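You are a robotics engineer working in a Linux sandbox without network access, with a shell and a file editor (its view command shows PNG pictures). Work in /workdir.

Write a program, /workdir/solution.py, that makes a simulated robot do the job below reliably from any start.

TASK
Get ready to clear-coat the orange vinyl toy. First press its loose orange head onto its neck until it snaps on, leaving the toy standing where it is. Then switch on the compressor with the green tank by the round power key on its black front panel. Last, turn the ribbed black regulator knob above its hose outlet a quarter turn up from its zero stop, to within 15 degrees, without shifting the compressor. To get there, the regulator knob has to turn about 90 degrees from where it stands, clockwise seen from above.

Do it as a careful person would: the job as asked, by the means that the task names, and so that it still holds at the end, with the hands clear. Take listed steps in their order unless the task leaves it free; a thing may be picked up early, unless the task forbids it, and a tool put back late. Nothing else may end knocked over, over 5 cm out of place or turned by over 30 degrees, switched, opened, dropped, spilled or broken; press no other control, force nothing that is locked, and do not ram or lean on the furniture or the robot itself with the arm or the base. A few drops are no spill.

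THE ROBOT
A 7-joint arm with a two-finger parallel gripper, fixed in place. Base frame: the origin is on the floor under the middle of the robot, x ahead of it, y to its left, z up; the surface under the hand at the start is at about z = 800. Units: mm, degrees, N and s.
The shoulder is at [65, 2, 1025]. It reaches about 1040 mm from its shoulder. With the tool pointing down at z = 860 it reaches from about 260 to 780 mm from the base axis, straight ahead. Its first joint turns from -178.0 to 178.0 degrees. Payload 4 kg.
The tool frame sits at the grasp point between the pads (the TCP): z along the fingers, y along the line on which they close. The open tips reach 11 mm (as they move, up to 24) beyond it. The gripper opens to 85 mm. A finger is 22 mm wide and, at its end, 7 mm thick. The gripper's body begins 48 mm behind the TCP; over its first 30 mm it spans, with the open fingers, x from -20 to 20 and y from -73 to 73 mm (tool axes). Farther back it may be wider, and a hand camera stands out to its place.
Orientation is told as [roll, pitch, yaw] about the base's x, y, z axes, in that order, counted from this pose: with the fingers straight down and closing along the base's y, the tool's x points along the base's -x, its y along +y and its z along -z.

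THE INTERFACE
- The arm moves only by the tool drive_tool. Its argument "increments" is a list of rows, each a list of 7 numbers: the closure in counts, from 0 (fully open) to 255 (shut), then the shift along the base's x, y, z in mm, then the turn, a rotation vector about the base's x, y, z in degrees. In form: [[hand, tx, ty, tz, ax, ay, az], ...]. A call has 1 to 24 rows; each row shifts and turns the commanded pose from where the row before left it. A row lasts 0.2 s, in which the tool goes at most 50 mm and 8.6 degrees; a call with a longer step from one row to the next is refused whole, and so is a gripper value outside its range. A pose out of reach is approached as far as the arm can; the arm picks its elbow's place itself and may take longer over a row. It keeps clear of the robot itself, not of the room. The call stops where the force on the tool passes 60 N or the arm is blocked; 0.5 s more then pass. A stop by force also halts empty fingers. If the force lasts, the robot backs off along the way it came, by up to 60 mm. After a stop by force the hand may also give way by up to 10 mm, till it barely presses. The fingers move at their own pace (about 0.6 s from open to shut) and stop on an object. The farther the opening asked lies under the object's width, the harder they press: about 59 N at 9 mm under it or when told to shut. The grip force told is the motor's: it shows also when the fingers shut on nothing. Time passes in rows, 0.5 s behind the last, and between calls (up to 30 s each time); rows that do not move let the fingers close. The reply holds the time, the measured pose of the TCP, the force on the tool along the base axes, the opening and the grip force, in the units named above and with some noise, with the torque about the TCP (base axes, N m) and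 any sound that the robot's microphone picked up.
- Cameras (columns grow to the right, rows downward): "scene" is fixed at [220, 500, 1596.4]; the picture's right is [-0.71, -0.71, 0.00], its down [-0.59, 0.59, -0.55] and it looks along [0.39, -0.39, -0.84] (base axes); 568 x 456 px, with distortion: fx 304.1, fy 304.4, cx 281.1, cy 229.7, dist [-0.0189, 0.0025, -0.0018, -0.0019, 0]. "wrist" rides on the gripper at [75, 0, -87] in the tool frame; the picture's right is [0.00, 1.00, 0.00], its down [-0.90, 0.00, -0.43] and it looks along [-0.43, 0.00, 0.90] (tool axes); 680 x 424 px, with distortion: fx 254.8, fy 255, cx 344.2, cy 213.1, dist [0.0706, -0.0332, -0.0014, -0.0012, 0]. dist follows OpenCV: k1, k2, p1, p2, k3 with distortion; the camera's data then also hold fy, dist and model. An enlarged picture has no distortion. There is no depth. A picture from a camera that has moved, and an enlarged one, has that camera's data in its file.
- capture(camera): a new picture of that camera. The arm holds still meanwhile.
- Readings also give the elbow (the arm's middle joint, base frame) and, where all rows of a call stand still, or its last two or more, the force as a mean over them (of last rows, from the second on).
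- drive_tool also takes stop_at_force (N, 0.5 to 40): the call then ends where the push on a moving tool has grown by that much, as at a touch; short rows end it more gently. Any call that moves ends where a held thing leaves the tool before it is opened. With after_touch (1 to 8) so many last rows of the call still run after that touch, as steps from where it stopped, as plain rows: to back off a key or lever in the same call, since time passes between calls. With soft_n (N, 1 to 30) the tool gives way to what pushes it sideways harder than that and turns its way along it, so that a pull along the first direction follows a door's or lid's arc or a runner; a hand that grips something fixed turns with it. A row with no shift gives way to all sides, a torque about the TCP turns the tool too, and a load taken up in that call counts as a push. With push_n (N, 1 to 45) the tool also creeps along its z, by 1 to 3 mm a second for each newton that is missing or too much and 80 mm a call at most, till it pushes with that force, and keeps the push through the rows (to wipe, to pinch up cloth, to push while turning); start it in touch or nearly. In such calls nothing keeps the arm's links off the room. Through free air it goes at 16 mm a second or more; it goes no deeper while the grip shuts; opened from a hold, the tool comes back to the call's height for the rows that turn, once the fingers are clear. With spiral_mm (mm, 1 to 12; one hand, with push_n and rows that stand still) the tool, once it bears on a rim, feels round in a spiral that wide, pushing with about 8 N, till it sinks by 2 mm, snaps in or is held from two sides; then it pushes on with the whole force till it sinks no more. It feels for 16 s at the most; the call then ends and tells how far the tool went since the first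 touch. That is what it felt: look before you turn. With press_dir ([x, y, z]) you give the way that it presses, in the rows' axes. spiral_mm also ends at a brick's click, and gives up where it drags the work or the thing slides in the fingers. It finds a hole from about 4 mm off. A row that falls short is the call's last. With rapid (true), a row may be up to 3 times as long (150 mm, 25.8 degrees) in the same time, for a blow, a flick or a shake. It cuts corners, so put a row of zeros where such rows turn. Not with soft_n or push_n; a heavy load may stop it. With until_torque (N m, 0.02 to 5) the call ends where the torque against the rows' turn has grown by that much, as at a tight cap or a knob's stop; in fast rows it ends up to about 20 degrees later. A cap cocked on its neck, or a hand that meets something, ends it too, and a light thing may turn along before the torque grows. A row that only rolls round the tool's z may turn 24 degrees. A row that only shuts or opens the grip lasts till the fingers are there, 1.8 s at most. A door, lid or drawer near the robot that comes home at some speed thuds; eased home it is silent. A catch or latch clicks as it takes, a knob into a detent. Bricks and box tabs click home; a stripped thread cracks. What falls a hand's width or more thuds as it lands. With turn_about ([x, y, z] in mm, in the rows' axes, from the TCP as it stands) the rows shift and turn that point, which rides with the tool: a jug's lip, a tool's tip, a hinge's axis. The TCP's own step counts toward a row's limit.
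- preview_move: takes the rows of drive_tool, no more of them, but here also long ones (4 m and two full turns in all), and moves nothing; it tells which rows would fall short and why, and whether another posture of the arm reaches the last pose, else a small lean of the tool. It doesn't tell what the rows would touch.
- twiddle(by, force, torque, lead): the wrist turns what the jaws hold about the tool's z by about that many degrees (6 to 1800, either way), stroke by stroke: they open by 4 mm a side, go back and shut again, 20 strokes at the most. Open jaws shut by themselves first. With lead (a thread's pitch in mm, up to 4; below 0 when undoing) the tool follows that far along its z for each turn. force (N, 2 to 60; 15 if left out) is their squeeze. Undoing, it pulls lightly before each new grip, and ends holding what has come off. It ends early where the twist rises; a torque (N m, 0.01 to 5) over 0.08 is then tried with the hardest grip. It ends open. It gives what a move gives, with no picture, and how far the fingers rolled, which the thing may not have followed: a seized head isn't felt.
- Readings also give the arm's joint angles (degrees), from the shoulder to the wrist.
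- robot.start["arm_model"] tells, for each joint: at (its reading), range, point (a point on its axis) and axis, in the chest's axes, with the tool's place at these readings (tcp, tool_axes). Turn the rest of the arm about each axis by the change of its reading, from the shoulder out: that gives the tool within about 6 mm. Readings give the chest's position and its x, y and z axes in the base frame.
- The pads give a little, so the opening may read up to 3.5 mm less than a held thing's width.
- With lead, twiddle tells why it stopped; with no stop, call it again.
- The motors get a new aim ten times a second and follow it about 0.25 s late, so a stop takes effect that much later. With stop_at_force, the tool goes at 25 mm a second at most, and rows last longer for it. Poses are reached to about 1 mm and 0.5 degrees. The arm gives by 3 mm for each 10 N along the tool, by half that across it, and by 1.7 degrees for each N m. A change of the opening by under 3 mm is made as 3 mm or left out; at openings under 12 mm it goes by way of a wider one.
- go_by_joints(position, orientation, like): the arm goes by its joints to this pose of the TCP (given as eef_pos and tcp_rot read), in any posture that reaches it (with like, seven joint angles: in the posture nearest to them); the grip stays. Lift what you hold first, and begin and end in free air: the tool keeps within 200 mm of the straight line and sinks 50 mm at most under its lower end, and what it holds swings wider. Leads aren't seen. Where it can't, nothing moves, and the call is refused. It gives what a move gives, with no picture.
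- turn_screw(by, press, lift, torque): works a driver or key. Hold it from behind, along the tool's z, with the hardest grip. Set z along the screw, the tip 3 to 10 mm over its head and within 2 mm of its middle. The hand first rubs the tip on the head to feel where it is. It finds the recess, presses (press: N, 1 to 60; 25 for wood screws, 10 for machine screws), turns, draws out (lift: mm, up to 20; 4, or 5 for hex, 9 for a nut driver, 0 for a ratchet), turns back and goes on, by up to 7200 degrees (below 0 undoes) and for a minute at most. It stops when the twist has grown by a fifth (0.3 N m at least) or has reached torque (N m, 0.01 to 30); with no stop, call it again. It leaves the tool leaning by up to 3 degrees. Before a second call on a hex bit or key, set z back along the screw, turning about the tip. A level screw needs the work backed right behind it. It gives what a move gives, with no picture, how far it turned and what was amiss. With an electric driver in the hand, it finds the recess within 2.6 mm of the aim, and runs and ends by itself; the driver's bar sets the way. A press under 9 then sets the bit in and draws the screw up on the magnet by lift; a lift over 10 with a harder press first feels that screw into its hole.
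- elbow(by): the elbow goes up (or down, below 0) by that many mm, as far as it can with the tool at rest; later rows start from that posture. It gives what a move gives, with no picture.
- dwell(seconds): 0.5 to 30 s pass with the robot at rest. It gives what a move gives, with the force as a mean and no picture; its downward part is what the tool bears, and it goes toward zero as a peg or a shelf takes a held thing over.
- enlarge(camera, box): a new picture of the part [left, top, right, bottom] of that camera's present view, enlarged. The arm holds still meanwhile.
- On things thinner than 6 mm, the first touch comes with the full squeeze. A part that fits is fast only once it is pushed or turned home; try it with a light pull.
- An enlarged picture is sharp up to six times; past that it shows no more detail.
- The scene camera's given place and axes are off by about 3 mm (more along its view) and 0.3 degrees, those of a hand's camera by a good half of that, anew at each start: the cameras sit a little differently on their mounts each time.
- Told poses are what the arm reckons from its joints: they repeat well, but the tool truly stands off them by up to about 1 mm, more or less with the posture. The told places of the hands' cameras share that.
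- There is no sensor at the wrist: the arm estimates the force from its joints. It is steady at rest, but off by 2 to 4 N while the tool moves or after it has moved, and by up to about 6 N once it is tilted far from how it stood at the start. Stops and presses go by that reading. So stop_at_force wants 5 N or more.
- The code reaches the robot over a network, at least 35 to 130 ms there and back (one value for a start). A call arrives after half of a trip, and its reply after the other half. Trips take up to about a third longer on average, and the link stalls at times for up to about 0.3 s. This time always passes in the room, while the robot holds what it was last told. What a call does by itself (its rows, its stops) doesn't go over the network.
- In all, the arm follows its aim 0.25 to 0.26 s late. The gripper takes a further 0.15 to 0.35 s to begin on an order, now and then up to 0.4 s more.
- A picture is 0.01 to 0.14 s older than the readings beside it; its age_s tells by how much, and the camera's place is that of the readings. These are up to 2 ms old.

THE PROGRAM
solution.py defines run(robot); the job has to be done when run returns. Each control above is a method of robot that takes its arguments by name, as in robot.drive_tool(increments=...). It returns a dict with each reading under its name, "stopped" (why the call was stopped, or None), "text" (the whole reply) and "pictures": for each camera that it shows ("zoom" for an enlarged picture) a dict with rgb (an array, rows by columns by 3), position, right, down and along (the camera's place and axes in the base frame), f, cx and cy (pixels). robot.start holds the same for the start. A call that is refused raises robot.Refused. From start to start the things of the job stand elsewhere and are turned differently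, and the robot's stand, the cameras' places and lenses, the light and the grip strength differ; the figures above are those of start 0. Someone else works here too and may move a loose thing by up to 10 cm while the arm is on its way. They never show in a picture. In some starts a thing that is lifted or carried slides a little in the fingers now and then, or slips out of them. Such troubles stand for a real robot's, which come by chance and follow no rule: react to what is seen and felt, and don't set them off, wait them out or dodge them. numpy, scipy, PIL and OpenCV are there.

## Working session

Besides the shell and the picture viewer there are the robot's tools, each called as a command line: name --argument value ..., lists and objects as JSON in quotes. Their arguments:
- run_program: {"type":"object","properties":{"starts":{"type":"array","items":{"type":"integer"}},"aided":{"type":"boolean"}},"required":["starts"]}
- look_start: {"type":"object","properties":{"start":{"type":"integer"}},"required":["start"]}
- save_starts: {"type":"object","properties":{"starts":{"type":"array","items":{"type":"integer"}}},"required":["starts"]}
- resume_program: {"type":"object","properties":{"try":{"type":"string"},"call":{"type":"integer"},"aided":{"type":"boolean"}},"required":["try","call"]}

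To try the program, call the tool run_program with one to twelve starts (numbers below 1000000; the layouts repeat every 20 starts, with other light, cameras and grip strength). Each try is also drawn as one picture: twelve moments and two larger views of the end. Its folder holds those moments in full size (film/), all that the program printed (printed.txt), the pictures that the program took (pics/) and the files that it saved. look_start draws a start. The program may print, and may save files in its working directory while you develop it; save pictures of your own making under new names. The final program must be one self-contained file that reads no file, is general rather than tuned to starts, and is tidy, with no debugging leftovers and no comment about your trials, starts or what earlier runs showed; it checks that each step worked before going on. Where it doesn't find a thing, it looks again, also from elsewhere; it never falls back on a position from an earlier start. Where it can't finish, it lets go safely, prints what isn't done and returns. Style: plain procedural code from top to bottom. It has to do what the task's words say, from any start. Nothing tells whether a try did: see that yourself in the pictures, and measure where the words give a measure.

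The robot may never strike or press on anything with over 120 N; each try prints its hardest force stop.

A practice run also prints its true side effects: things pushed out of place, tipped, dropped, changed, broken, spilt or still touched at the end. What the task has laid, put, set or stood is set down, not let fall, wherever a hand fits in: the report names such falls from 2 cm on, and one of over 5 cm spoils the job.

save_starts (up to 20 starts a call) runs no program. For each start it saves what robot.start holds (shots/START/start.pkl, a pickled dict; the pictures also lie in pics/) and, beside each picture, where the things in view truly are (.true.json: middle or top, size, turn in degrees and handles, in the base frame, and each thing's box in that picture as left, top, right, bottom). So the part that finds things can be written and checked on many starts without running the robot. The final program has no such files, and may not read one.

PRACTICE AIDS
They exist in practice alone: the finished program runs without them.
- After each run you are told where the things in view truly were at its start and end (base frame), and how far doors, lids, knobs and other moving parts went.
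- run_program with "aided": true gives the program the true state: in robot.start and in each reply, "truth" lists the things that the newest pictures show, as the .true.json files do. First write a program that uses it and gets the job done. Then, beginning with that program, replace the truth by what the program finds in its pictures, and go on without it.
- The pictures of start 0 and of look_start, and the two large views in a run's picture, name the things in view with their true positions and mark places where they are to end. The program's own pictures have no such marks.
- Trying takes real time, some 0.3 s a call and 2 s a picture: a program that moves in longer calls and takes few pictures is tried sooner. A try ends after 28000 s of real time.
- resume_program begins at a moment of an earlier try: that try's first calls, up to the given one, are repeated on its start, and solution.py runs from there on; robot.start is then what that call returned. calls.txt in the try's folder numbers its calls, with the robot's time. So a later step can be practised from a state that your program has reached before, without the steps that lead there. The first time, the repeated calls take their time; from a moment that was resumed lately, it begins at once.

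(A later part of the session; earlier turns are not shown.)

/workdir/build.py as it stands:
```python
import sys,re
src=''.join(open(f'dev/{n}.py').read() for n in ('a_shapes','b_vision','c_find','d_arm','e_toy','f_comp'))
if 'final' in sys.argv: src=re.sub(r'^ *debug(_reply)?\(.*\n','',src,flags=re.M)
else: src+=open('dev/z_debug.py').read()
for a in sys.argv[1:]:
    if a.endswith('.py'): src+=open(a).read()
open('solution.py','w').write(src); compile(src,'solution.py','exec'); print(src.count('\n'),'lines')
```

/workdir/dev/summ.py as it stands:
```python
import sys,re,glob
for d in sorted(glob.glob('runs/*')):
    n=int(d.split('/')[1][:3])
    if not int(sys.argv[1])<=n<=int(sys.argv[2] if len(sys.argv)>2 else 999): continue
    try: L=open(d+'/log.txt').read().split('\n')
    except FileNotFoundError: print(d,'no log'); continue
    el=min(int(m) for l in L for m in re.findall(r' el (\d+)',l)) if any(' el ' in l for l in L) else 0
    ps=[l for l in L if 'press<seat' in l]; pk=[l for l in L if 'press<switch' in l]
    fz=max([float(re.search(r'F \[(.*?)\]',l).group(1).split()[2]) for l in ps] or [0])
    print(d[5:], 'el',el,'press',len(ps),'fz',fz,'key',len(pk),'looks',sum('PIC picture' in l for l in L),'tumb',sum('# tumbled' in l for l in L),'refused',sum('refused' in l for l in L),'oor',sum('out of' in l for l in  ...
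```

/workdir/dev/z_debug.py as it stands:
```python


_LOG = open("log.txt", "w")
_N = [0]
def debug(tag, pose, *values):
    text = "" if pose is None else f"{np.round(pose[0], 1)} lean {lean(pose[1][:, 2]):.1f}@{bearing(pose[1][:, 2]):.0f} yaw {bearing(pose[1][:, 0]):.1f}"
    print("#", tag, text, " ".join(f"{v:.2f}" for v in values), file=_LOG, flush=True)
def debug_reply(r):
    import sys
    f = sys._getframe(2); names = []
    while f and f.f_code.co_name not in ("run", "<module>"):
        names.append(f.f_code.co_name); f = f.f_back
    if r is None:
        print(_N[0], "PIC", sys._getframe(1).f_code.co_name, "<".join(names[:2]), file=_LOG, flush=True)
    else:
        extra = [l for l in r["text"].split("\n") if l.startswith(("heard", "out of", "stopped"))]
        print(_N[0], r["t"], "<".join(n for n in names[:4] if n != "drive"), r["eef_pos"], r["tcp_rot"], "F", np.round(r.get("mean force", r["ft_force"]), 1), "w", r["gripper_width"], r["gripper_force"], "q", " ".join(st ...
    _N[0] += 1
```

run_program --starts '[300,304,305,309,311,312,313,317,318,319,324,337]'

```text
start 300: the program ran to its end; ended at 139 s after 86 calls; force stops 0; side effects: none; picture: runs/022_start300/film.png
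truly, at the start (base frame, mm): orange vinyl toy middle [740.0, 251.0, 831.0], turned 60.0 degrees; compressor power key middle [369.0, 586.0, 965.0], slid to -0.0 (shut 0.0, open 2.0); regulator knob middle [500.0, 591.0, 984.0], turned to 0.0 degrees (shut 0.0, open 280.0); whole airbrush middle [450.0, 414.0, 877.0], turned 0.0 degrees
truly, at the end (base frame, mm): orange vinyl toy middle [738.0, 250.0, 831.0], turned 60.0 degrees; compressor power key middle [369.0, 586.0, 965.0], slid to -0.0 (shut 0.0, open 2.0); regulator knob middle [500.0, 591.0, 984.0], turned to 90.6 degrees (shut 0.0, open 280.0); whole airbrush middle [450.0, 414.0, 877.0], turned 0.0 degrees; drain lever middle [442.0, 578.0, 850.0], turned to -0.0 degrees (shut 0.0, open 90.0); compressor middle [425.0, 641.0, 952.0], turned 0.0 degrees; airbrush stand middle [440.0, 425.0, 846.0], turned 0.0 degrees; air hose middle [452.0, 395.0, 813.0]; blue paint bottle cap middle [705.0, 565.0, 865.0], turned 0.0 degrees; blue paint bottle middle [705.0, 565.0, 834.0], turned 0.0 degrees; mixer pad middle [675.0, 680.0, 868.0], slid to -0.0 (shut 0.0, open 3.0); red paint bottle cap middle [755.0, 595.0, 865.0], turned 0.0 degrees; orange toy head middle [738.0, 250.0, 890.0], turned 4.0 degrees; paint mixer middle [675.0, 680.0, 830.0], turned 0.0 degrees; compressor cord middle [338.0, 756.0, 866.0]; red paint bottle middle [755.0, 595.0, 834.0], turned 0.0 degrees
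truly, parts that move: compressor power key slides from 0 (shut) to 2 (open) mm: -0 at the start, -0 to 1.3 on the way, -0 at the end; regulator knob turns from 0 (shut) to 280 (open) degrees: 0 at the start, 0 to 90.6 on the way, 90.6 at the end; drain lever turns from 0 (shut) to 90 (open) degrees: -0 at the start, -0 to -0 on the way, -0 at the end; spray trigger slides from 0 (shut) to 3 (open) mm: -0 at the start, -0 to -0 on the way, -0 at the end; mixer pad slides from 0 (shut) to 3 (open) mm: -0 at the start, -0 to -0 on the way, -0 at the end
Done: the head is on, the compressor runs and the regulator is a quarter turn up.

start 304: the program ran to its end; ended at 124 s after 78 calls; force stops 0; side effects: none; picture: runs/022_start304/film.png
truly, at the start (base frame, mm): orange vinyl toy middle [874.0, 70.0, 831.0], turned 167.0 degrees; compressor power key middle [419.0, 536.0, 965.0], slid to -0.0 (shut 0.0, open 2.0); regulator knob middle [550.0, 541.0, 984.0], turned to 0.0 degrees (shut 0.0, open 280.0); orange toy head middle [540.0, 80.0, 828.0], turned 0.0 degrees
truly, at the end (base frame, mm): orange vinyl toy middle [873.0, 71.0, 831.0], turned 166.0 degrees; compressor power key middle [419.0, 536.0, 965.0], slid to -0.0 (shut 0.0, open 2.0); regulator knob middle [550.0, 541.0, 984.0], turned to 90.0 degrees (shut 0.0, open 280.0); whole airbrush middle [500.0, 364.0, 877.0], turned 0.0 degrees; drain lever middle [492.0, 528.0, 850.0], turned to -0.0 degrees (shut 0.0, open 90.0); compressor middle [475.0, 591.0, 952.0], turned 0.0 degrees; airbrush stand middle [490.0, 375.0, 846.0], turned 0.0 degrees; air hose middle [502.0, 345.0, 813.0]; blue paint bottle cap middle [755.0, 515.0, 865.0], turned 0.0 degrees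; blue paint bottle middle [755.0, 515.0, 834.0], turned 0.0 degrees; mixer pad middle [725.0, 630.0, 868.0], slid to -0.0 (shut 0.0, open 3.0); violet paint bottle middle [515.0, 676.0, 1314.0], turned 0.0 degrees; red paint bottle cap middle [805.0, 545.0, 865.0], turned 0.0 degrees; white paint bottle middle [570.0, 676.0, 1314.0], turned 0.0 degrees; orange paint bottle middle [460.0, 676.0, 1314.0], turned 0.0 degrees; paint mixer middle [725.0, 630.0, 830.0], turned 0.0 degrees
truly, parts that move: compressor power key slides from 0 (shut) to 2 (open) mm: -0 at the start, -0 to 0.8 on the way, -0 at the end; regulator knob turns from 0 (shut) to 280 (open) degrees: 0 at the start, 0 to 90 on the way, 90 at the end; spray trigger slides from 0 (shut) to 3 (open) mm: -0 at the start, -0 to -0 on the way, -0 at the end; drain lever turns from 0 (shut) to 90 (open) degrees: -0 at the start, -0 to -0 on the way, -0 at the end; mixer pad slides from 0 (shut) to 3 (open) mm: -0 at the start, -0 to -0 on the way, -0 at the end
Done: the head is on, the compressor runs and the regulator is a quarter turn up.

start 305: the program ran to its end; ended at 126 s after 82 calls; force stops 0; side effects: none; picture: runs/022_start305/film.png
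truly, at the start (base frame, mm): orange vinyl toy middle [590.0, 154.0, 831.0], turned -81.0 degrees; compressor power key middle [369.0, 586.0, 965.0], slid to -0.0 (shut 0.0, open 2.0); regulator knob middle [500.0, 591.0, 984.0], turned to 0.0 degrees (shut 0.0, open 280.0); spray trigger middle [450.0, 425.0, 897.0], slid to -0.0 (shut 0.0, open 3.0); whole airbrush middle [450.0, 414.0, 877.0], turned 0.0 degrees; orange toy head middle [490.0, 130.0, 828.0], turned 0.0 degrees; air hose middle [452.0, 395.0, 813.0]; airbrush stand middle [440.0, 425.0, 846.0], turned 0.0 degrees
truly, at the end (base frame, mm): orange vinyl toy middle [589.0, 153.0, 831.0], turned -81.0 degrees; compressor power key middle [369.0, 586.0, 965.0], slid to -0.0 (shut 0.0, open 2.0); regulator knob middle [500.0, 591.0, 984.0], turned to 91.0 degrees (shut 0.0, open 280.0); whole airbrush middle [450.0, 414.0, 877.0], turned 0.0 degrees; drain lever middle [442.0, 578.0, 850.0], turned to -0.0 degrees (shut 0.0, open 90.0); compressor middle [425.0, 641.0, 952.0], turned 0.0 degrees; airbrush stand middle [440.0, 425.0, 846.0], turned 0.0 degrees; air hose middle [452.0, 395.0, 813.0]; blue paint bottle cap middle [705.0, 565.0, 865.0], turned 0.0 degrees; blue paint bottle middle [705.0, 565.0, 834.0], turned 0.0 degrees; mixer pad middle [675.0, 680.0, 868.0], slid to -0.0 (shut 0.0, open 3.0); violet paint bottle middle [451.0, 726.0, 1314.0], turned 0.0 degrees; white paint bottle middle [506.0, 726.0, 1314.0], turned 0.0 degrees; orange toy head middle [589.0, 153.0, 890.0], turned 2.0 degrees; red paint bottle cap middle [755.0, 595.0, 865.0], turned 0.0 degrees; paint mixer middle [675.0, 680.0, 830.0], turned 0.0 degrees
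truly, parts that move: compressor power key slides from 0 (shut) to 2 (open) mm: -0 at the start, -0 to 0.3 on the way, -0 at the end; regulator knob turns from 0 (shut) to 280 (open) degrees: 0 at the start, 0 to 91 on the way, 91 at the end; spray trigger slides from 0 (shut) to 3 (open) mm: -0 at the start, -0 to -0 on the way, -0 at the end; drain lever turns from 0 (shut) to 90 (open) degrees: -0 at the start, -0 to -0 on the way, -0 at the end; mixer pad slides from 0 (shut) to 3 (open) mm: -0 at the start, -0 to -0 on the way, -0 at the end
Done: the head is on, the compressor runs and the regulator is a quarter turn up.

start 309: the program ran to its end; ended at 140 s after 85 calls; force stops 0; side effects: none; picture: runs/022_start309/film.png
truly, at the start (base frame, mm): orange vinyl toy middle [630.0, 208.0, 831.0], turned -125.0 degrees; compressor power key middle [419.0, 636.0, 965.0], slid to -0.0 (shut 0.0, open 2.0); regulator knob middle [550.0, 641.0, 984.0], turned to 0.0 degrees (shut 0.0, open 280.0)
truly, at the end (base frame, mm): orange vinyl toy middle [629.0, 208.0, 831.0], turned -125.0 degrees; compressor power key middle [419.0, 636.0, 965.0], slid to -0.0 (shut 0.0, open 2.0); regulator knob middle [550.0, 641.0, 984.0], turned to 89.6 degrees (shut 0.0, open 280.0); whole airbrush middle [500.0, 464.0, 877.0], turned 0.0 degrees; drain lever middle [492.0, 628.0, 850.0], turned to -0.0 degrees (shut 0.0, open 90.0); compressor middle [475.0, 691.0, 952.0], turned 0.0 degrees; airbrush stand middle [490.0, 475.0, 846.0], turned 0.0 degrees; air hose middle [502.0, 445.0, 813.0]; blue paint bottle cap middle [755.0, 615.0, 865.0], turned 0.0 degrees; blue paint bottle middle [755.0, 615.0, 834.0], turned 0.0 degrees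; mixer pad middle [725.0, 730.0, 868.0], slid to -0.0 (shut 0.0, open 3.0); orange toy head middle [629.0, 208.0, 890.0], turned 1.0 degrees; yellow paint bottle middle [528.0, 776.0, 1314.0], turned 0.0 degrees; red paint bottle cap middle [805.0, 645.0, 865.0], turned 0.0 degrees; orange paint bottle middle [583.0, 776.0, 1314.0], turned 0.0 degrees; violet paint bottle middle [638.0, 776.0, 1314.0], turned 0.0 degrees
truly, parts that move: compressor power key slides from 0 (shut) to 2 (open) mm: -0 at the start, -0 to 0.9 on the way, -0 at the end; regulator knob turns from 0 (shut) to 280 (open) degrees: 0 at the start, 0 to 89.6 on the way, 89.6 at the end; spray trigger slides from 0 (shut) to 3 (open) mm: -0 at the start, -0 to -0 on the way, -0 at the end; drain lever turns from 0 (shut) to 90 (open) degrees: -0 at the start, -0 to -0 on the way, -0 at the end; mixer pad slides from 0 (shut) to 3 (open) mm: -0 at the start, -0 to -0 on the way, -0 at the end
Done: the head is on, the compressor runs and the regulator is a quarter turn up.

start 311: the program ran to its end; ended at 140 s after 89 calls; force stops 0; side effects: none; picture: runs/022_start311/film.png
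truly, at the start (base frame, mm): orange vinyl toy middle [788.0, 149.0, 831.0], turned -56.0 degrees; compressor power key middle [419.0, 586.0, 965.0], slid to -0.0 (shut 0.0, open 2.0); regulator knob middle [550.0, 591.0, 984.0], turned to 0.0 degrees (shut 0.0, open 280.0)
truly, at the end (base frame, mm): orange vinyl toy middle [787.0, 149.0, 831.0], turned -56.0 degrees; compressor power key middle [419.0, 586.0, 965.0], slid to -0.0 (shut 0.0, open 2.0); regulator knob middle [550.0, 591.0, 984.0], turned to 89.3 degrees (shut 0.0, open 280.0); spray trigger middle [500.0, 425.0, 897.0], slid to -0.0 (shut 0.0, open 3.0); whole airbrush middle [500.0, 414.0, 877.0], turned 0.0 degrees; drain lever middle [492.0, 578.0, 850.0], turned to -0.0 degrees (shut 0.0, open 90.0); compressor middle [475.0, 641.0, 952.0], turned 0.0 degrees; airbrush stand middle [490.0, 425.0, 846.0], turned 0.0 degrees; air hose middle [502.0, 395.0, 813.0]; blue paint bottle cap middle [755.0, 565.0, 865.0], turned 0.0 degrees; blue paint bottle middle [755.0, 565.0, 834.0], turned 0.0 degrees; mixer pad middle [725.0, 680.0, 868.0], slid to -0.0 (shut 0.0, open 3.0); red paint bottle cap middle [805.0, 595.0, 865.0], turned 0.0 degrees; yellow paint bottle middle [524.0, 726.0, 1314.0], turned 0.0 degrees; orange paint bottle middle [579.0, 726.0, 1314.0], turned 0.0 degrees; paint mixer middle [725.0, 680.0, 830.0], turned 0.0 degrees
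truly, parts that move: compressor power key slides from 0 (shut) to 2 (open) mm: -0 at the start, -0 to 0.8 on the way, -0 at the end; regulator knob turns from 0 (shut) to 280 (open) degrees: 0 at the start, 0 to 89.3 on the way, 89.3 at the end; spray trigger slides from 0 (shut) to 3 (open) mm: -0 at the start, -0 to -0 on the way, -0 at the end; drain lever turns from 0 (shut) to 90 (open) degrees: -0 at the start, -0 to -0 on the way, -0 at the end; mixer pad slides from 0 (shut) to 3 (open) mm: -0 at the start, -0 to -0 on the way, -0 at the end
Done: the head is on, the compressor runs and the regulator is a quarter turn up.

start 312: the program ran to its end; ended at 133 s after 83 calls; force stops 0; side effects: none; picture: runs/022_start312/film.png
truly, at the start (base frame, mm): orange vinyl toy middle [677.0, -420.0, 831.0], turned 112.0 degrees; compressor power key middle [711.0, 189.0, 965.0], slid to -0.0 (shut 0.0, open 2.0); regulator knob middle [807.0, 100.0, 984.0], turned to 0.0 degrees (shut 0.0, open 280.0); orange toy head middle [474.0, -219.0, 828.0], turned -45.0 degrees
truly, at the end (base frame, mm): orange vinyl toy middle [677.0, -420.0, 831.0], turned 112.0 degrees; compressor power key middle [711.0, 189.0, 965.0], slid to -0.0 (shut 0.0, open 2.0); regulator knob middle [807.0, 100.0, 984.0], turned to 91.4 degrees (shut 0.0, open 280.0); whole airbrush middle [647.0, 10.0, 877.0], turned -45.0 degrees; drain lever middle [757.0, 132.0, 850.0], turned to -0.0 degrees (shut 0.0, open 90.0); compressor middle [789.0, 188.0, 952.0], turned -45.0 degrees; airbrush stand middle [647.0, 25.0, 846.0], turned -45.0 degrees; air hose middle [635.0, -5.0, 813.0]; blue paint bottle cap middle [933.0, -64.0, 865.0], turned -45.0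 degrees; violet paint bottle middle [870.0, 163.0, 1314.0], turned -45.0 degrees; orange paint bottle middle [832.0, 202.0, 1314.0], turned -45.0 degrees; blue paint bottle middle [933.0, -64.0, 834.0], turned -45.0 degrees; white paint bottle middle [909.0, 124.0, 1314.0], turned -45.0 degrees; yellow paint bottle middle [793.0, 241.0, 1314.0], turned -45.0 degrees; mixer pad middle [993.0, 39.0, 868.0], slid to -0.0 (shut 0.0, open 3.0); violet paint bottle cap middle [870.0, 163.0, 1345.0], turned -45.0 degrees
truly, parts that move: compressor power key slides from 0 (shut) to 2 (open) mm: -0 at the start, -0 to 1.5 on the way, -0 at the end; regulator knob turns from 0 (shut) to 280 (open) degrees: 0 at the start, 0 to 91.4 on the way, 91.4 at the end; spray trigger slides from 0 (shut) to 3 (open) mm: -0 at the start, -0 to -0 on the way, -0 at the end; drain lever turns from 0 (shut) to 90 (open) degrees: -0 at the start, -0 to -0 on the way, -0 at the end; mixer pad slides from 0 (shut) to 3 (open) mm: -0 at the start, -0 to -0 on the way, -0 at the end
Done: the head is on, the compressor runs and the regulator is a quarter turn up.

start 313: the program ran to its end; ended at 122 s after 82 calls; force stops 0; side effects: none; picture: runs/022_start313/film.png
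truly, at the start (base frame, mm): orange vinyl toy middle [70.0, -796.0, 831.0], turned -48.0 degrees; compressor power key middle [586.0, -369.0, 965.0], slid to -0.0 (shut 0.0, open 2.0); regulator knob middle [591.0, -500.0, 984.0], turned to 0.0 degrees (shut 0.0, open 280.0); orange toy head middle [130.0, -490.0, 828.0], turned -90.0 degrees
truly, at the end (base frame, mm): orange vinyl toy middle [70.0, -795.0, 831.0], turned -48.0 degrees; compressor power key middle [586.0, -369.0, 965.0], slid to -0.0 (shut 0.0, open 2.0); regulator knob middle [591.0, -500.0, 984.0], turned to 90.1 degrees (shut 0.0, open 280.0); whole airbrush middle [414.0, -450.0, 877.0], turned -90.0 degrees; drain lever middle [578.0, -442.0, 850.0], turned to -0.0 degrees (shut 0.0, open 90.0); compressor middle [641.0, -425.0, 952.0], turned -90.0 degrees; airbrush stand middle [425.0, -440.0, 846.0], turned -90.0 degrees; air hose middle [395.0, -453.0, 813.0]; blue paint bottle cap middle [565.0, -705.0, 865.0], turned -90.0 degrees; blue paint bottle middle [565.0, -705.0, 834.0], turned -90.0 degrees; mixer pad middle [680.0, -675.0, 868.0], slid to -0.0 (shut 0.0, open 3.0); red paint bottle cap middle [595.0, -755.0, 865.0], turned -90.0 degrees; paint mixer middle [680.0, -675.0, 830.0], turned -90.0 degrees; red paint bottle middle [595.0, -755.0, 834.0], turned -90.0 degrees; green paint jar cap middle [547.0, -814.0, 872.0], turned -15.0 degrees; paint mixer plug middle [818.0, -650.0, 950.0], turned -90.0 degrees
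truly, parts that move: compressor power key slides from 0 (shut) to 2 (open) mm: -0 at the start, -0 to 1 on the way, -0 at the end; regulator knob turns from 0 (shut) to 280 (open) degrees: 0 at the start, 0 to 90.1 on the way, 90.1 at the end; spray trigger slides from 0 (shut) to 3 (open) mm: -0 at the start, -0 to -0 on the way, -0 at the end; drain lever turns from 0 (shut) to 90 (open) degrees: -0 at the start, -0 to -0 on the way, -0 at the end; mixer pad slides from 0 (shut) to 3 (open) mm: -0 at the start, -0 to -0 on the way, -0 at the end
Done: the head is on, the compressor runs and the regulator is a quarter turn up.

start 317: the program ran to its end; ended at 175 s after 110 calls; force stops 0; side effects: none; picture: runs/022_start317/film.png
truly, at the start (base frame, mm): orange vinyl toy middle [852.0, 148.0, 831.0], turned 114.0 degrees; compressor power key middle [369.0, 586.0, 965.0], slid to -0.0 (shut 0.0, open 2.0); regulator knob middle [500.0, 591.0, 984.0], turned to 0.0 degrees (shut 0.0, open 280.0); whole airbrush middle [450.0, 414.0, 877.0], turned 0.0 degrees
truly, at the end (base frame, mm): orange vinyl toy middle [849.0, 148.0, 831.0], turned 115.0 degrees; compressor power key middle [369.0, 586.0, 965.0], slid to -0.0 (shut 0.0, open 2.0); regulator knob middle [500.0, 591.0, 984.0], turned to 90.9 degrees (shut 0.0, open 280.0); whole airbrush middle [450.0, 414.0, 877.0], turned 0.0 degrees; drain lever middle [442.0, 578.0, 850.0], turned to -0.0 degrees (shut 0.0, open 90.0); compressor middle [425.0, 641.0, 952.0], turned 0.0 degrees; airbrush stand middle [440.0, 425.0, 846.0], turned 0.0 degrees; air hose middle [452.0, 395.0, 813.0]; blue paint bottle cap middle [705.0, 565.0, 865.0], turned 0.0 degrees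; blue paint bottle middle [705.0, 565.0, 834.0], turned 0.0 degrees; mixer pad middle [675.0, 680.0, 868.0], slid to -0.0 (shut 0.0, open 3.0); red paint bottle cap middle [755.0, 595.0, 865.0], turned 0.0 degrees; compressor cord middle [338.0, 756.0, 866.0]; paint mixer middle [675.0, 680.0, 830.0], turned 0.0 degrees; red paint bottle middle [755.0, 595.0, 834.0], turned 0.0 degrees; green paint jar cap middle [814.0, 547.0, 872.0], turned 75.0 degrees
truly, parts that move: compressor power key slides from 0 (shut) to 2 (open) mm: -0 at the start, -0 to 1 on the way, -0 at the end; regulator knob turns from 0 (shut) to 280 (open) degrees: 0 at the start, 0 to 90.9 on the way, 90.9 at the end; drain lever turns from 0 (shut) to 90 (open) degrees: -0 at the start, -0 to -0 on the way, -0 at the end; spray trigger slides from 0 (shut) to 3 (open) mm: -0 at the start, -0 to -0 on the way, -0 at the end; mixer pad slides from 0 (shut) to 3 (open) mm: -0 at the start, -0 to -0 on the way, -0 at the end
Done: the head is on, the compressor runs and the regulator is a quarter turn up.

start 318: the program ran to its end; ended at 141 s after 88 calls; force stops 0; side effects: none; picture: runs/022_start318/film.png
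truly, at the start (base frame, mm): orange vinyl toy middle [609.0, 141.0, 831.0], turned -152.0 degrees; regulator knob middle [500.0, 641.0, 984.0], turned to 0.0 degrees (shut 0.0, open 280.0)
truly, at the end (base frame, mm): orange vinyl toy middle [606.0, 140.0, 831.0], turned -151.0 degrees; compressor power key middle [369.0, 636.0, 965.0], slid to -0.0 (shut 0.0, open 2.0); regulator knob middle [500.0, 641.0, 984.0], turned to 91.1 degrees (shut 0.0, open 280.0); whole airbrush middle [450.0, 464.0, 877.0], turned 0.0 degrees; drain lever middle [442.0, 628.0, 850.0], turned to -0.0 degrees (shut 0.0, open 90.0); compressor middle [425.0, 691.0, 952.0], turned 0.0 degrees; airbrush stand middle [440.0, 475.0, 846.0], turned 0.0 degrees; air hose middle [452.0, 445.0, 813.0]; blue paint bottle cap middle [705.0, 615.0, 865.0], turned 0.0 degrees; blue paint bottle middle [705.0, 615.0, 834.0], turned 0.0 degrees; mixer pad middle [675.0, 730.0, 868.0], slid to -0.0 (shut 0.0, open 3.0); violet paint bottle middle [469.0, 776.0, 1314.0], turned 0.0 degrees; white paint bottle middle [524.0, 776.0, 1314.0], turned 0.0 degrees; red paint bottle cap middle [755.0, 645.0, 865.0], turned 0.0 degrees; orange paint bottle middle [414.0, 776.0, 1314.0], turned 0.0 degrees; yellow paint bottle middle [359.0, 776.0, 1314.0], turned 0.0 degrees
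truly, parts that move: regulator knob turns from 0 (shut) to 280 (open) degrees: 0 at the start, 0 to 91.1 on the way, 91.1 at the end; compressor power key slides from 0 (shut) to 2 (open) mm: -0 at the start, -0 to 0.8 on the way, -0 at the end; spray trigger slides from 0 (shut) to 3 (open) mm: -0 at the start, -0 to -0 on the way, -0 at the end; drain lever turns from 0 (shut) to 90 (open) degrees: -0 at the start, -0 to -0 on the way, -0 at the end; mixer pad slides from 0 (shut) to 3 (open) mm: -0 at the start, -0 to -0 on the way, -0 at the end
Done: the head is on, the compressor runs and the regulator is a quarter turn up.

start 319: the program ran to its end; ended at 126 s after 81 calls; force stops 0; side effects: none; picture: runs/022_start319/film.png
truly, at the start (base frame, mm): orange vinyl toy middle [726.0, 255.0, 831.0], turned 79.0 degrees; compressor power key middle [369.0, 586.0, 965.0], slid to -0.0 (shut 0.0, open 2.0); regulator knob middle [500.0, 591.0, 984.0], turned to 0.0 degrees (shut 0.0, open 280.0); spray trigger middle [450.0, 425.0, 897.0], slid to -0.0 (shut 0.0, open 3.0); whole airbrush middle [450.0, 414.0, 877.0], turned 0.0 degrees; orange toy head middle [490.0, 130.0, 828.0], turned 0.0 degrees
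truly, at the end (base frame, mm): orange vinyl toy middle [724.0, 255.0, 831.0], turned 79.0 degrees; compressor power key middle [369.0, 586.0, 965.0], slid to -0.0 (shut 0.0, open 2.0); regulator knob middle [500.0, 591.0, 984.0], turned to 89.9 degrees (shut 0.0, open 280.0); whole airbrush middle [450.0, 414.0, 877.0], turned 0.0 degrees; drain lever middle [442.0, 578.0, 850.0], turned to -0.0 degrees (shut 0.0, open 90.0); compressor middle [425.0, 641.0, 952.0], turned 0.0 degrees; airbrush stand middle [440.0, 425.0, 846.0], turned 0.0 degrees; air hose middle [452.0, 395.0, 813.0]; blue paint bottle cap middle [705.0, 565.0, 865.0], turned 0.0 degrees; blue paint bottle middle [705.0, 565.0, 834.0], turned 0.0 degrees; mixer pad middle [675.0, 680.0, 868.0], slid to -0.0 (shut 0.0, open 3.0); orange toy head middle [724.0, 255.0, 890.0], turned 6.0 degrees; red paint bottle cap middle [755.0, 595.0, 865.0], turned 0.0 degrees; paint mixer middle [675.0, 680.0, 830.0], turned 0.0 degrees; compressor cord middle [338.0, 756.0, 866.0]; red paint bottle middle [755.0, 595.0, 834.0], turned 0.0 degrees
truly, parts that move: compressor power key slides from 0 (shut) to 2 (open) mm: -0 at the start, -0 to 1.3 on the way, -0 at the end; regulator knob turns from 0 (shut) to 280 (open) degrees: 0 at the start, 0 to 89.9 on the way, 89.9 at the end; spray trigger slides from 0 (shut) to 3 (open) mm: -0 at the start, -0 to -0 on the way, -0 at the end; drain lever turns from 0 (shut) to 90 (open) degrees: -0 at the start, -0 to -0 on the way, -0 at the end; mixer pad slides from 0 (shut) to 3 (open) mm: -0 at the start, -0 to -0 on the way, -0 at the end
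Done: the head is on, the compressor runs and the regulator is a quarter turn up.

start 324: the program ran to its end; ended at 125 s after 78 calls; force stops 0; side effects: none; picture: runs/022_start324/film.png
truly, at the start (base frame, mm): orange vinyl toy middle [874.0, 70.0, 831.0], turned 167.0 degrees; compressor power key middle [419.0, 536.0, 965.0], slid to -0.0 (shut 0.0, open 2.0); regulator knob middle [550.0, 541.0, 984.0], turned to 0.0 degrees (shut 0.0, open 280.0); spray trigger middle [500.0, 375.0, 897.0], slid to -0.0 (shut 0.0, open 3.0); whole airbrush middle [500.0, 364.0, 877.0], turned 0.0 degrees; yellow paint bottle middle [405.0, 676.0, 1314.0], turned 0.0 degrees; air hose middle [502.0, 345.0, 813.0]; airbrush stand middle [490.0, 375.0, 846.0], turned 0.0 degrees
truly, at the end (base frame, mm): orange vinyl toy middle [873.0, 70.0, 831.0], turned 167.0 degrees; compressor power key middle [419.0, 536.0, 965.0], slid to -0.0 (shut 0.0, open 2.0); regulator knob middle [550.0, 541.0, 984.0], turned to 89.6 degrees (shut 0.0, open 280.0); whole airbrush middle [500.0, 364.0, 877.0], turned 0.0 degrees; drain lever middle [492.0, 528.0, 850.0], turned to -0.0 degrees (shut 0.0, open 90.0); compressor middle [475.0, 591.0, 952.0], turned 0.0 degrees; airbrush stand middle [490.0, 375.0, 846.0], turned 0.0 degrees; air hose middle [502.0, 345.0, 813.0]; blue paint bottle cap middle [755.0, 515.0, 865.0], turned 0.0 degrees; blue paint bottle middle [755.0, 515.0, 834.0], turned 0.0 degrees; mixer pad middle [725.0, 630.0, 868.0], slid to -0.0 (shut 0.0, open 3.0); white paint bottle middle [570.0, 676.0, 1314.0], turned 0.0 degrees; red paint bottle cap middle [805.0, 545.0, 865.0], turned 0.0 degrees; paint mixer middle [725.0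, 630.0, 830.0], turned 0.0 degrees; red paint bottle middle [805.0, 545.0, 834.0], turned 0.0 degrees; green paint jar cap middle [864.0, 497.0, 872.0], turned 75.0 degrees
truly, parts that move: compressor power key slides from 0 (shut) to 2 (open) mm: -0 at the start, -0 to 0.4 on the way, -0 at the end; regulator knob turns from 0 (shut) to 280 (open) degrees: 0 at the start, 0 to 89.6 on the way, 89.6 at the end; spray trigger slides from 0 (shut) to 3 (open) mm: -0 at the start, -0 to -0 on the way, -0 at the end; drain lever turns from 0 (shut) to 90 (open) degrees: -0 at the start, -0 to -0 on the way, -0 at the end; mixer pad slides from 0 (shut) to 3 (open) mm: -0 at the start, -0 to -0 on the way, -0 at the end
Done: the head is on, the compressor runs and the regulator is a quarter turn up.

start 337: the program ran to its end; ended at 134 s after 80 calls; force stops 0; side effects: none; picture: runs/022_start337/film.png
truly, at the start (base frame, mm): orange vinyl toy middle [852.0, 148.0, 831.0], turned 114.0 degrees; compressor power key middle [369.0, 586.0, 965.0], slid to -0.0 (shut 0.0, open 2.0); regulator knob middle [500.0, 591.0, 984.0], turned to 0.0 degrees (shut 0.0, open 280.0); orange toy head middle [490.0, 130.0, 828.0], turned 0.0 degrees
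truly, at the end (base frame, mm): orange vinyl toy middle [851.0, 147.0, 831.0], turned 115.0 degrees; compressor power key middle [369.0, 586.0, 965.0], slid to -0.0 (shut 0.0, open 2.0); regulator knob middle [500.0, 591.0, 984.0], turned to 90.9 degrees (shut 0.0, open 280.0); whole airbrush middle [450.0, 414.0, 877.0], turned 0.0 degrees; drain lever middle [442.0, 578.0, 850.0], turned to -0.0 degrees (shut 0.0, open 90.0); compressor middle [425.0, 641.0, 952.0], turned 0.0 degrees; airbrush stand middle [440.0, 425.0, 846.0], turned 0.0 degrees; air hose middle [452.0, 395.0, 813.0]; blue paint bottle cap middle [705.0, 565.0, 865.0], turned 0.0 degrees; blue paint bottle middle [705.0, 565.0, 834.0], turned 0.0 degrees; mixer pad middle [675.0, 680.0, 868.0], slid to -0.0 (shut 0.0, open 3.0); red paint bottle cap middle [755.0, 595.0, 865.0], turned 0.0 degrees; paint mixer middle [675.0, 680.0, 830.0], turned 0.0 degrees; compressor cord middle [338.0, 756.0, 866.0]; red paint bottle middle [755.0, 595.0, 834.0], turned 0.0 degrees; green paint jar cap middle [814.0, 547.0, 872.0], turned 75.0 degrees
truly, parts that move: compressor power key slides from 0 (shut) to 2 (open) mm: -0 at the start, -0 to 0.8 on the way, -0 at the end; regulator knob turns from 0 (shut) to 280 (open) degrees: 0 at the start, 0 to 90.9 on the way, 90.9 at the end; spray trigger slides from 0 (shut) to 3 (open) mm: -0 at the start, -0 to -0 on the way, -0 at the end; drain lever turns from 0 (shut) to 90 (open) degrees: -0 at the start, -0 to -0 on the way, -0 at the end; mixer pad slides from 0 (shut) to 3 (open) mm: -0 at the start, -0 to -0 on the way, -0 at the end
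Done: the head is on, the compressor runs and the regulator is a quarter turn up.
```

```bash
cd /workdir && python3 dev/summ.py 22
```

```text
022_start300 el 1078 press 6 fz 11.0 key 5 looks 3 tumb 1 refused 0 oor 0 stops 0 ptr [271, 242, 211, 180, 181] heard ['snap', 'click']
022_start304 el 1237 press 6 fz 11.5 key 3 looks 2 tumb 1 refused 0 oor 0 stops 0 ptr [272, 243, 212, 180, 182] heard ['snap', 'click']
022_start305 el 1079 press 6 fz 10.7 key 3 looks 3 tumb 2 refused 0 oor 0 stops 0 ptr [271, 243, 211, 179, 180] heard ['snap', 'click']
022_start309 el 1061 press 7 fz 12.9 key 3 looks 3 tumb 5 refused 0 oor 0 stops 0 ptr [271, 243, 210, 181, 181] heard ['snap', 'click']
022_start311 el 1083 press 6 fz 12.8 key 4 looks 3 tumb 5 refused 0 oor 0 stops 0 ptr [271, 246, 215, 181, 181] heard ['snap', 'click']
022_start312 el 1073 press 6 fz 12.4 key 4 looks 2 tumb 1 refused 2 oor 0 stops 0 ptr [225, 196, 163, 133, 133] heard ['snap', 'click']
022_start313 el 1236 press 6 fz 14.4 key 5 looks 2 tumb 1 refused 1 oor 0 stops 0 ptr [181, 152, 120, 91, 90] heard ['snap', 'click']
022_start317 el 1074 press 6 fz 13.1 key 3 looks 4 tumb 5 refused 0 oor 0 stops 1 ptr [271, 242, 212, 180, 181] heard ['snap', 'click']
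022_start318 el 1095 press 7 fz 11.9 key 2 looks 3 tumb 6 refused 0 oor 0 stops 0 ptr [270, 242, 210, 179, 179] heard ['snap', 'click']
022_start319 el 1074 press 6 fz 13.4 key 4 looks 3 tumb 1 refused 0 oor 0 stops 0 ptr [271, 242, 210, 181, 182] heard ['snap', 'click']
022_start324 el 1230 press 6 fz 9.6 key 2 looks 3 tumb 2 refused 0 oor 0 stops 0 ptr [271, 243, 210, 181, 182] heard ['snap', 'click']
022_start337 el 1081 press 6 fz 15.6 key 3 looks 2 tumb 1 refused 0 oor 0 stops 0 ptr [270, 242, 209, 179, 180] heard ['snap', 'click']
```

```bash
cd /workdir/dev && grep -n least_squares *.py | grep -E '^(a_|b_|c_|d_|e_|f_)'; cat build.py; wc -l a_*.py b_*.py c_*.py d_*.py e_*.py f_*.py
```

```text
a_shapes.py:10:from scipy.optimize import least_squares
   33 a_shapes.py
  273 b_vision.py
  153 c_find.py
  231 d_arm.py
  270 e_toy.py
  177 f_comp.py
 1137 totalcat: build.py: No such file or directory
```

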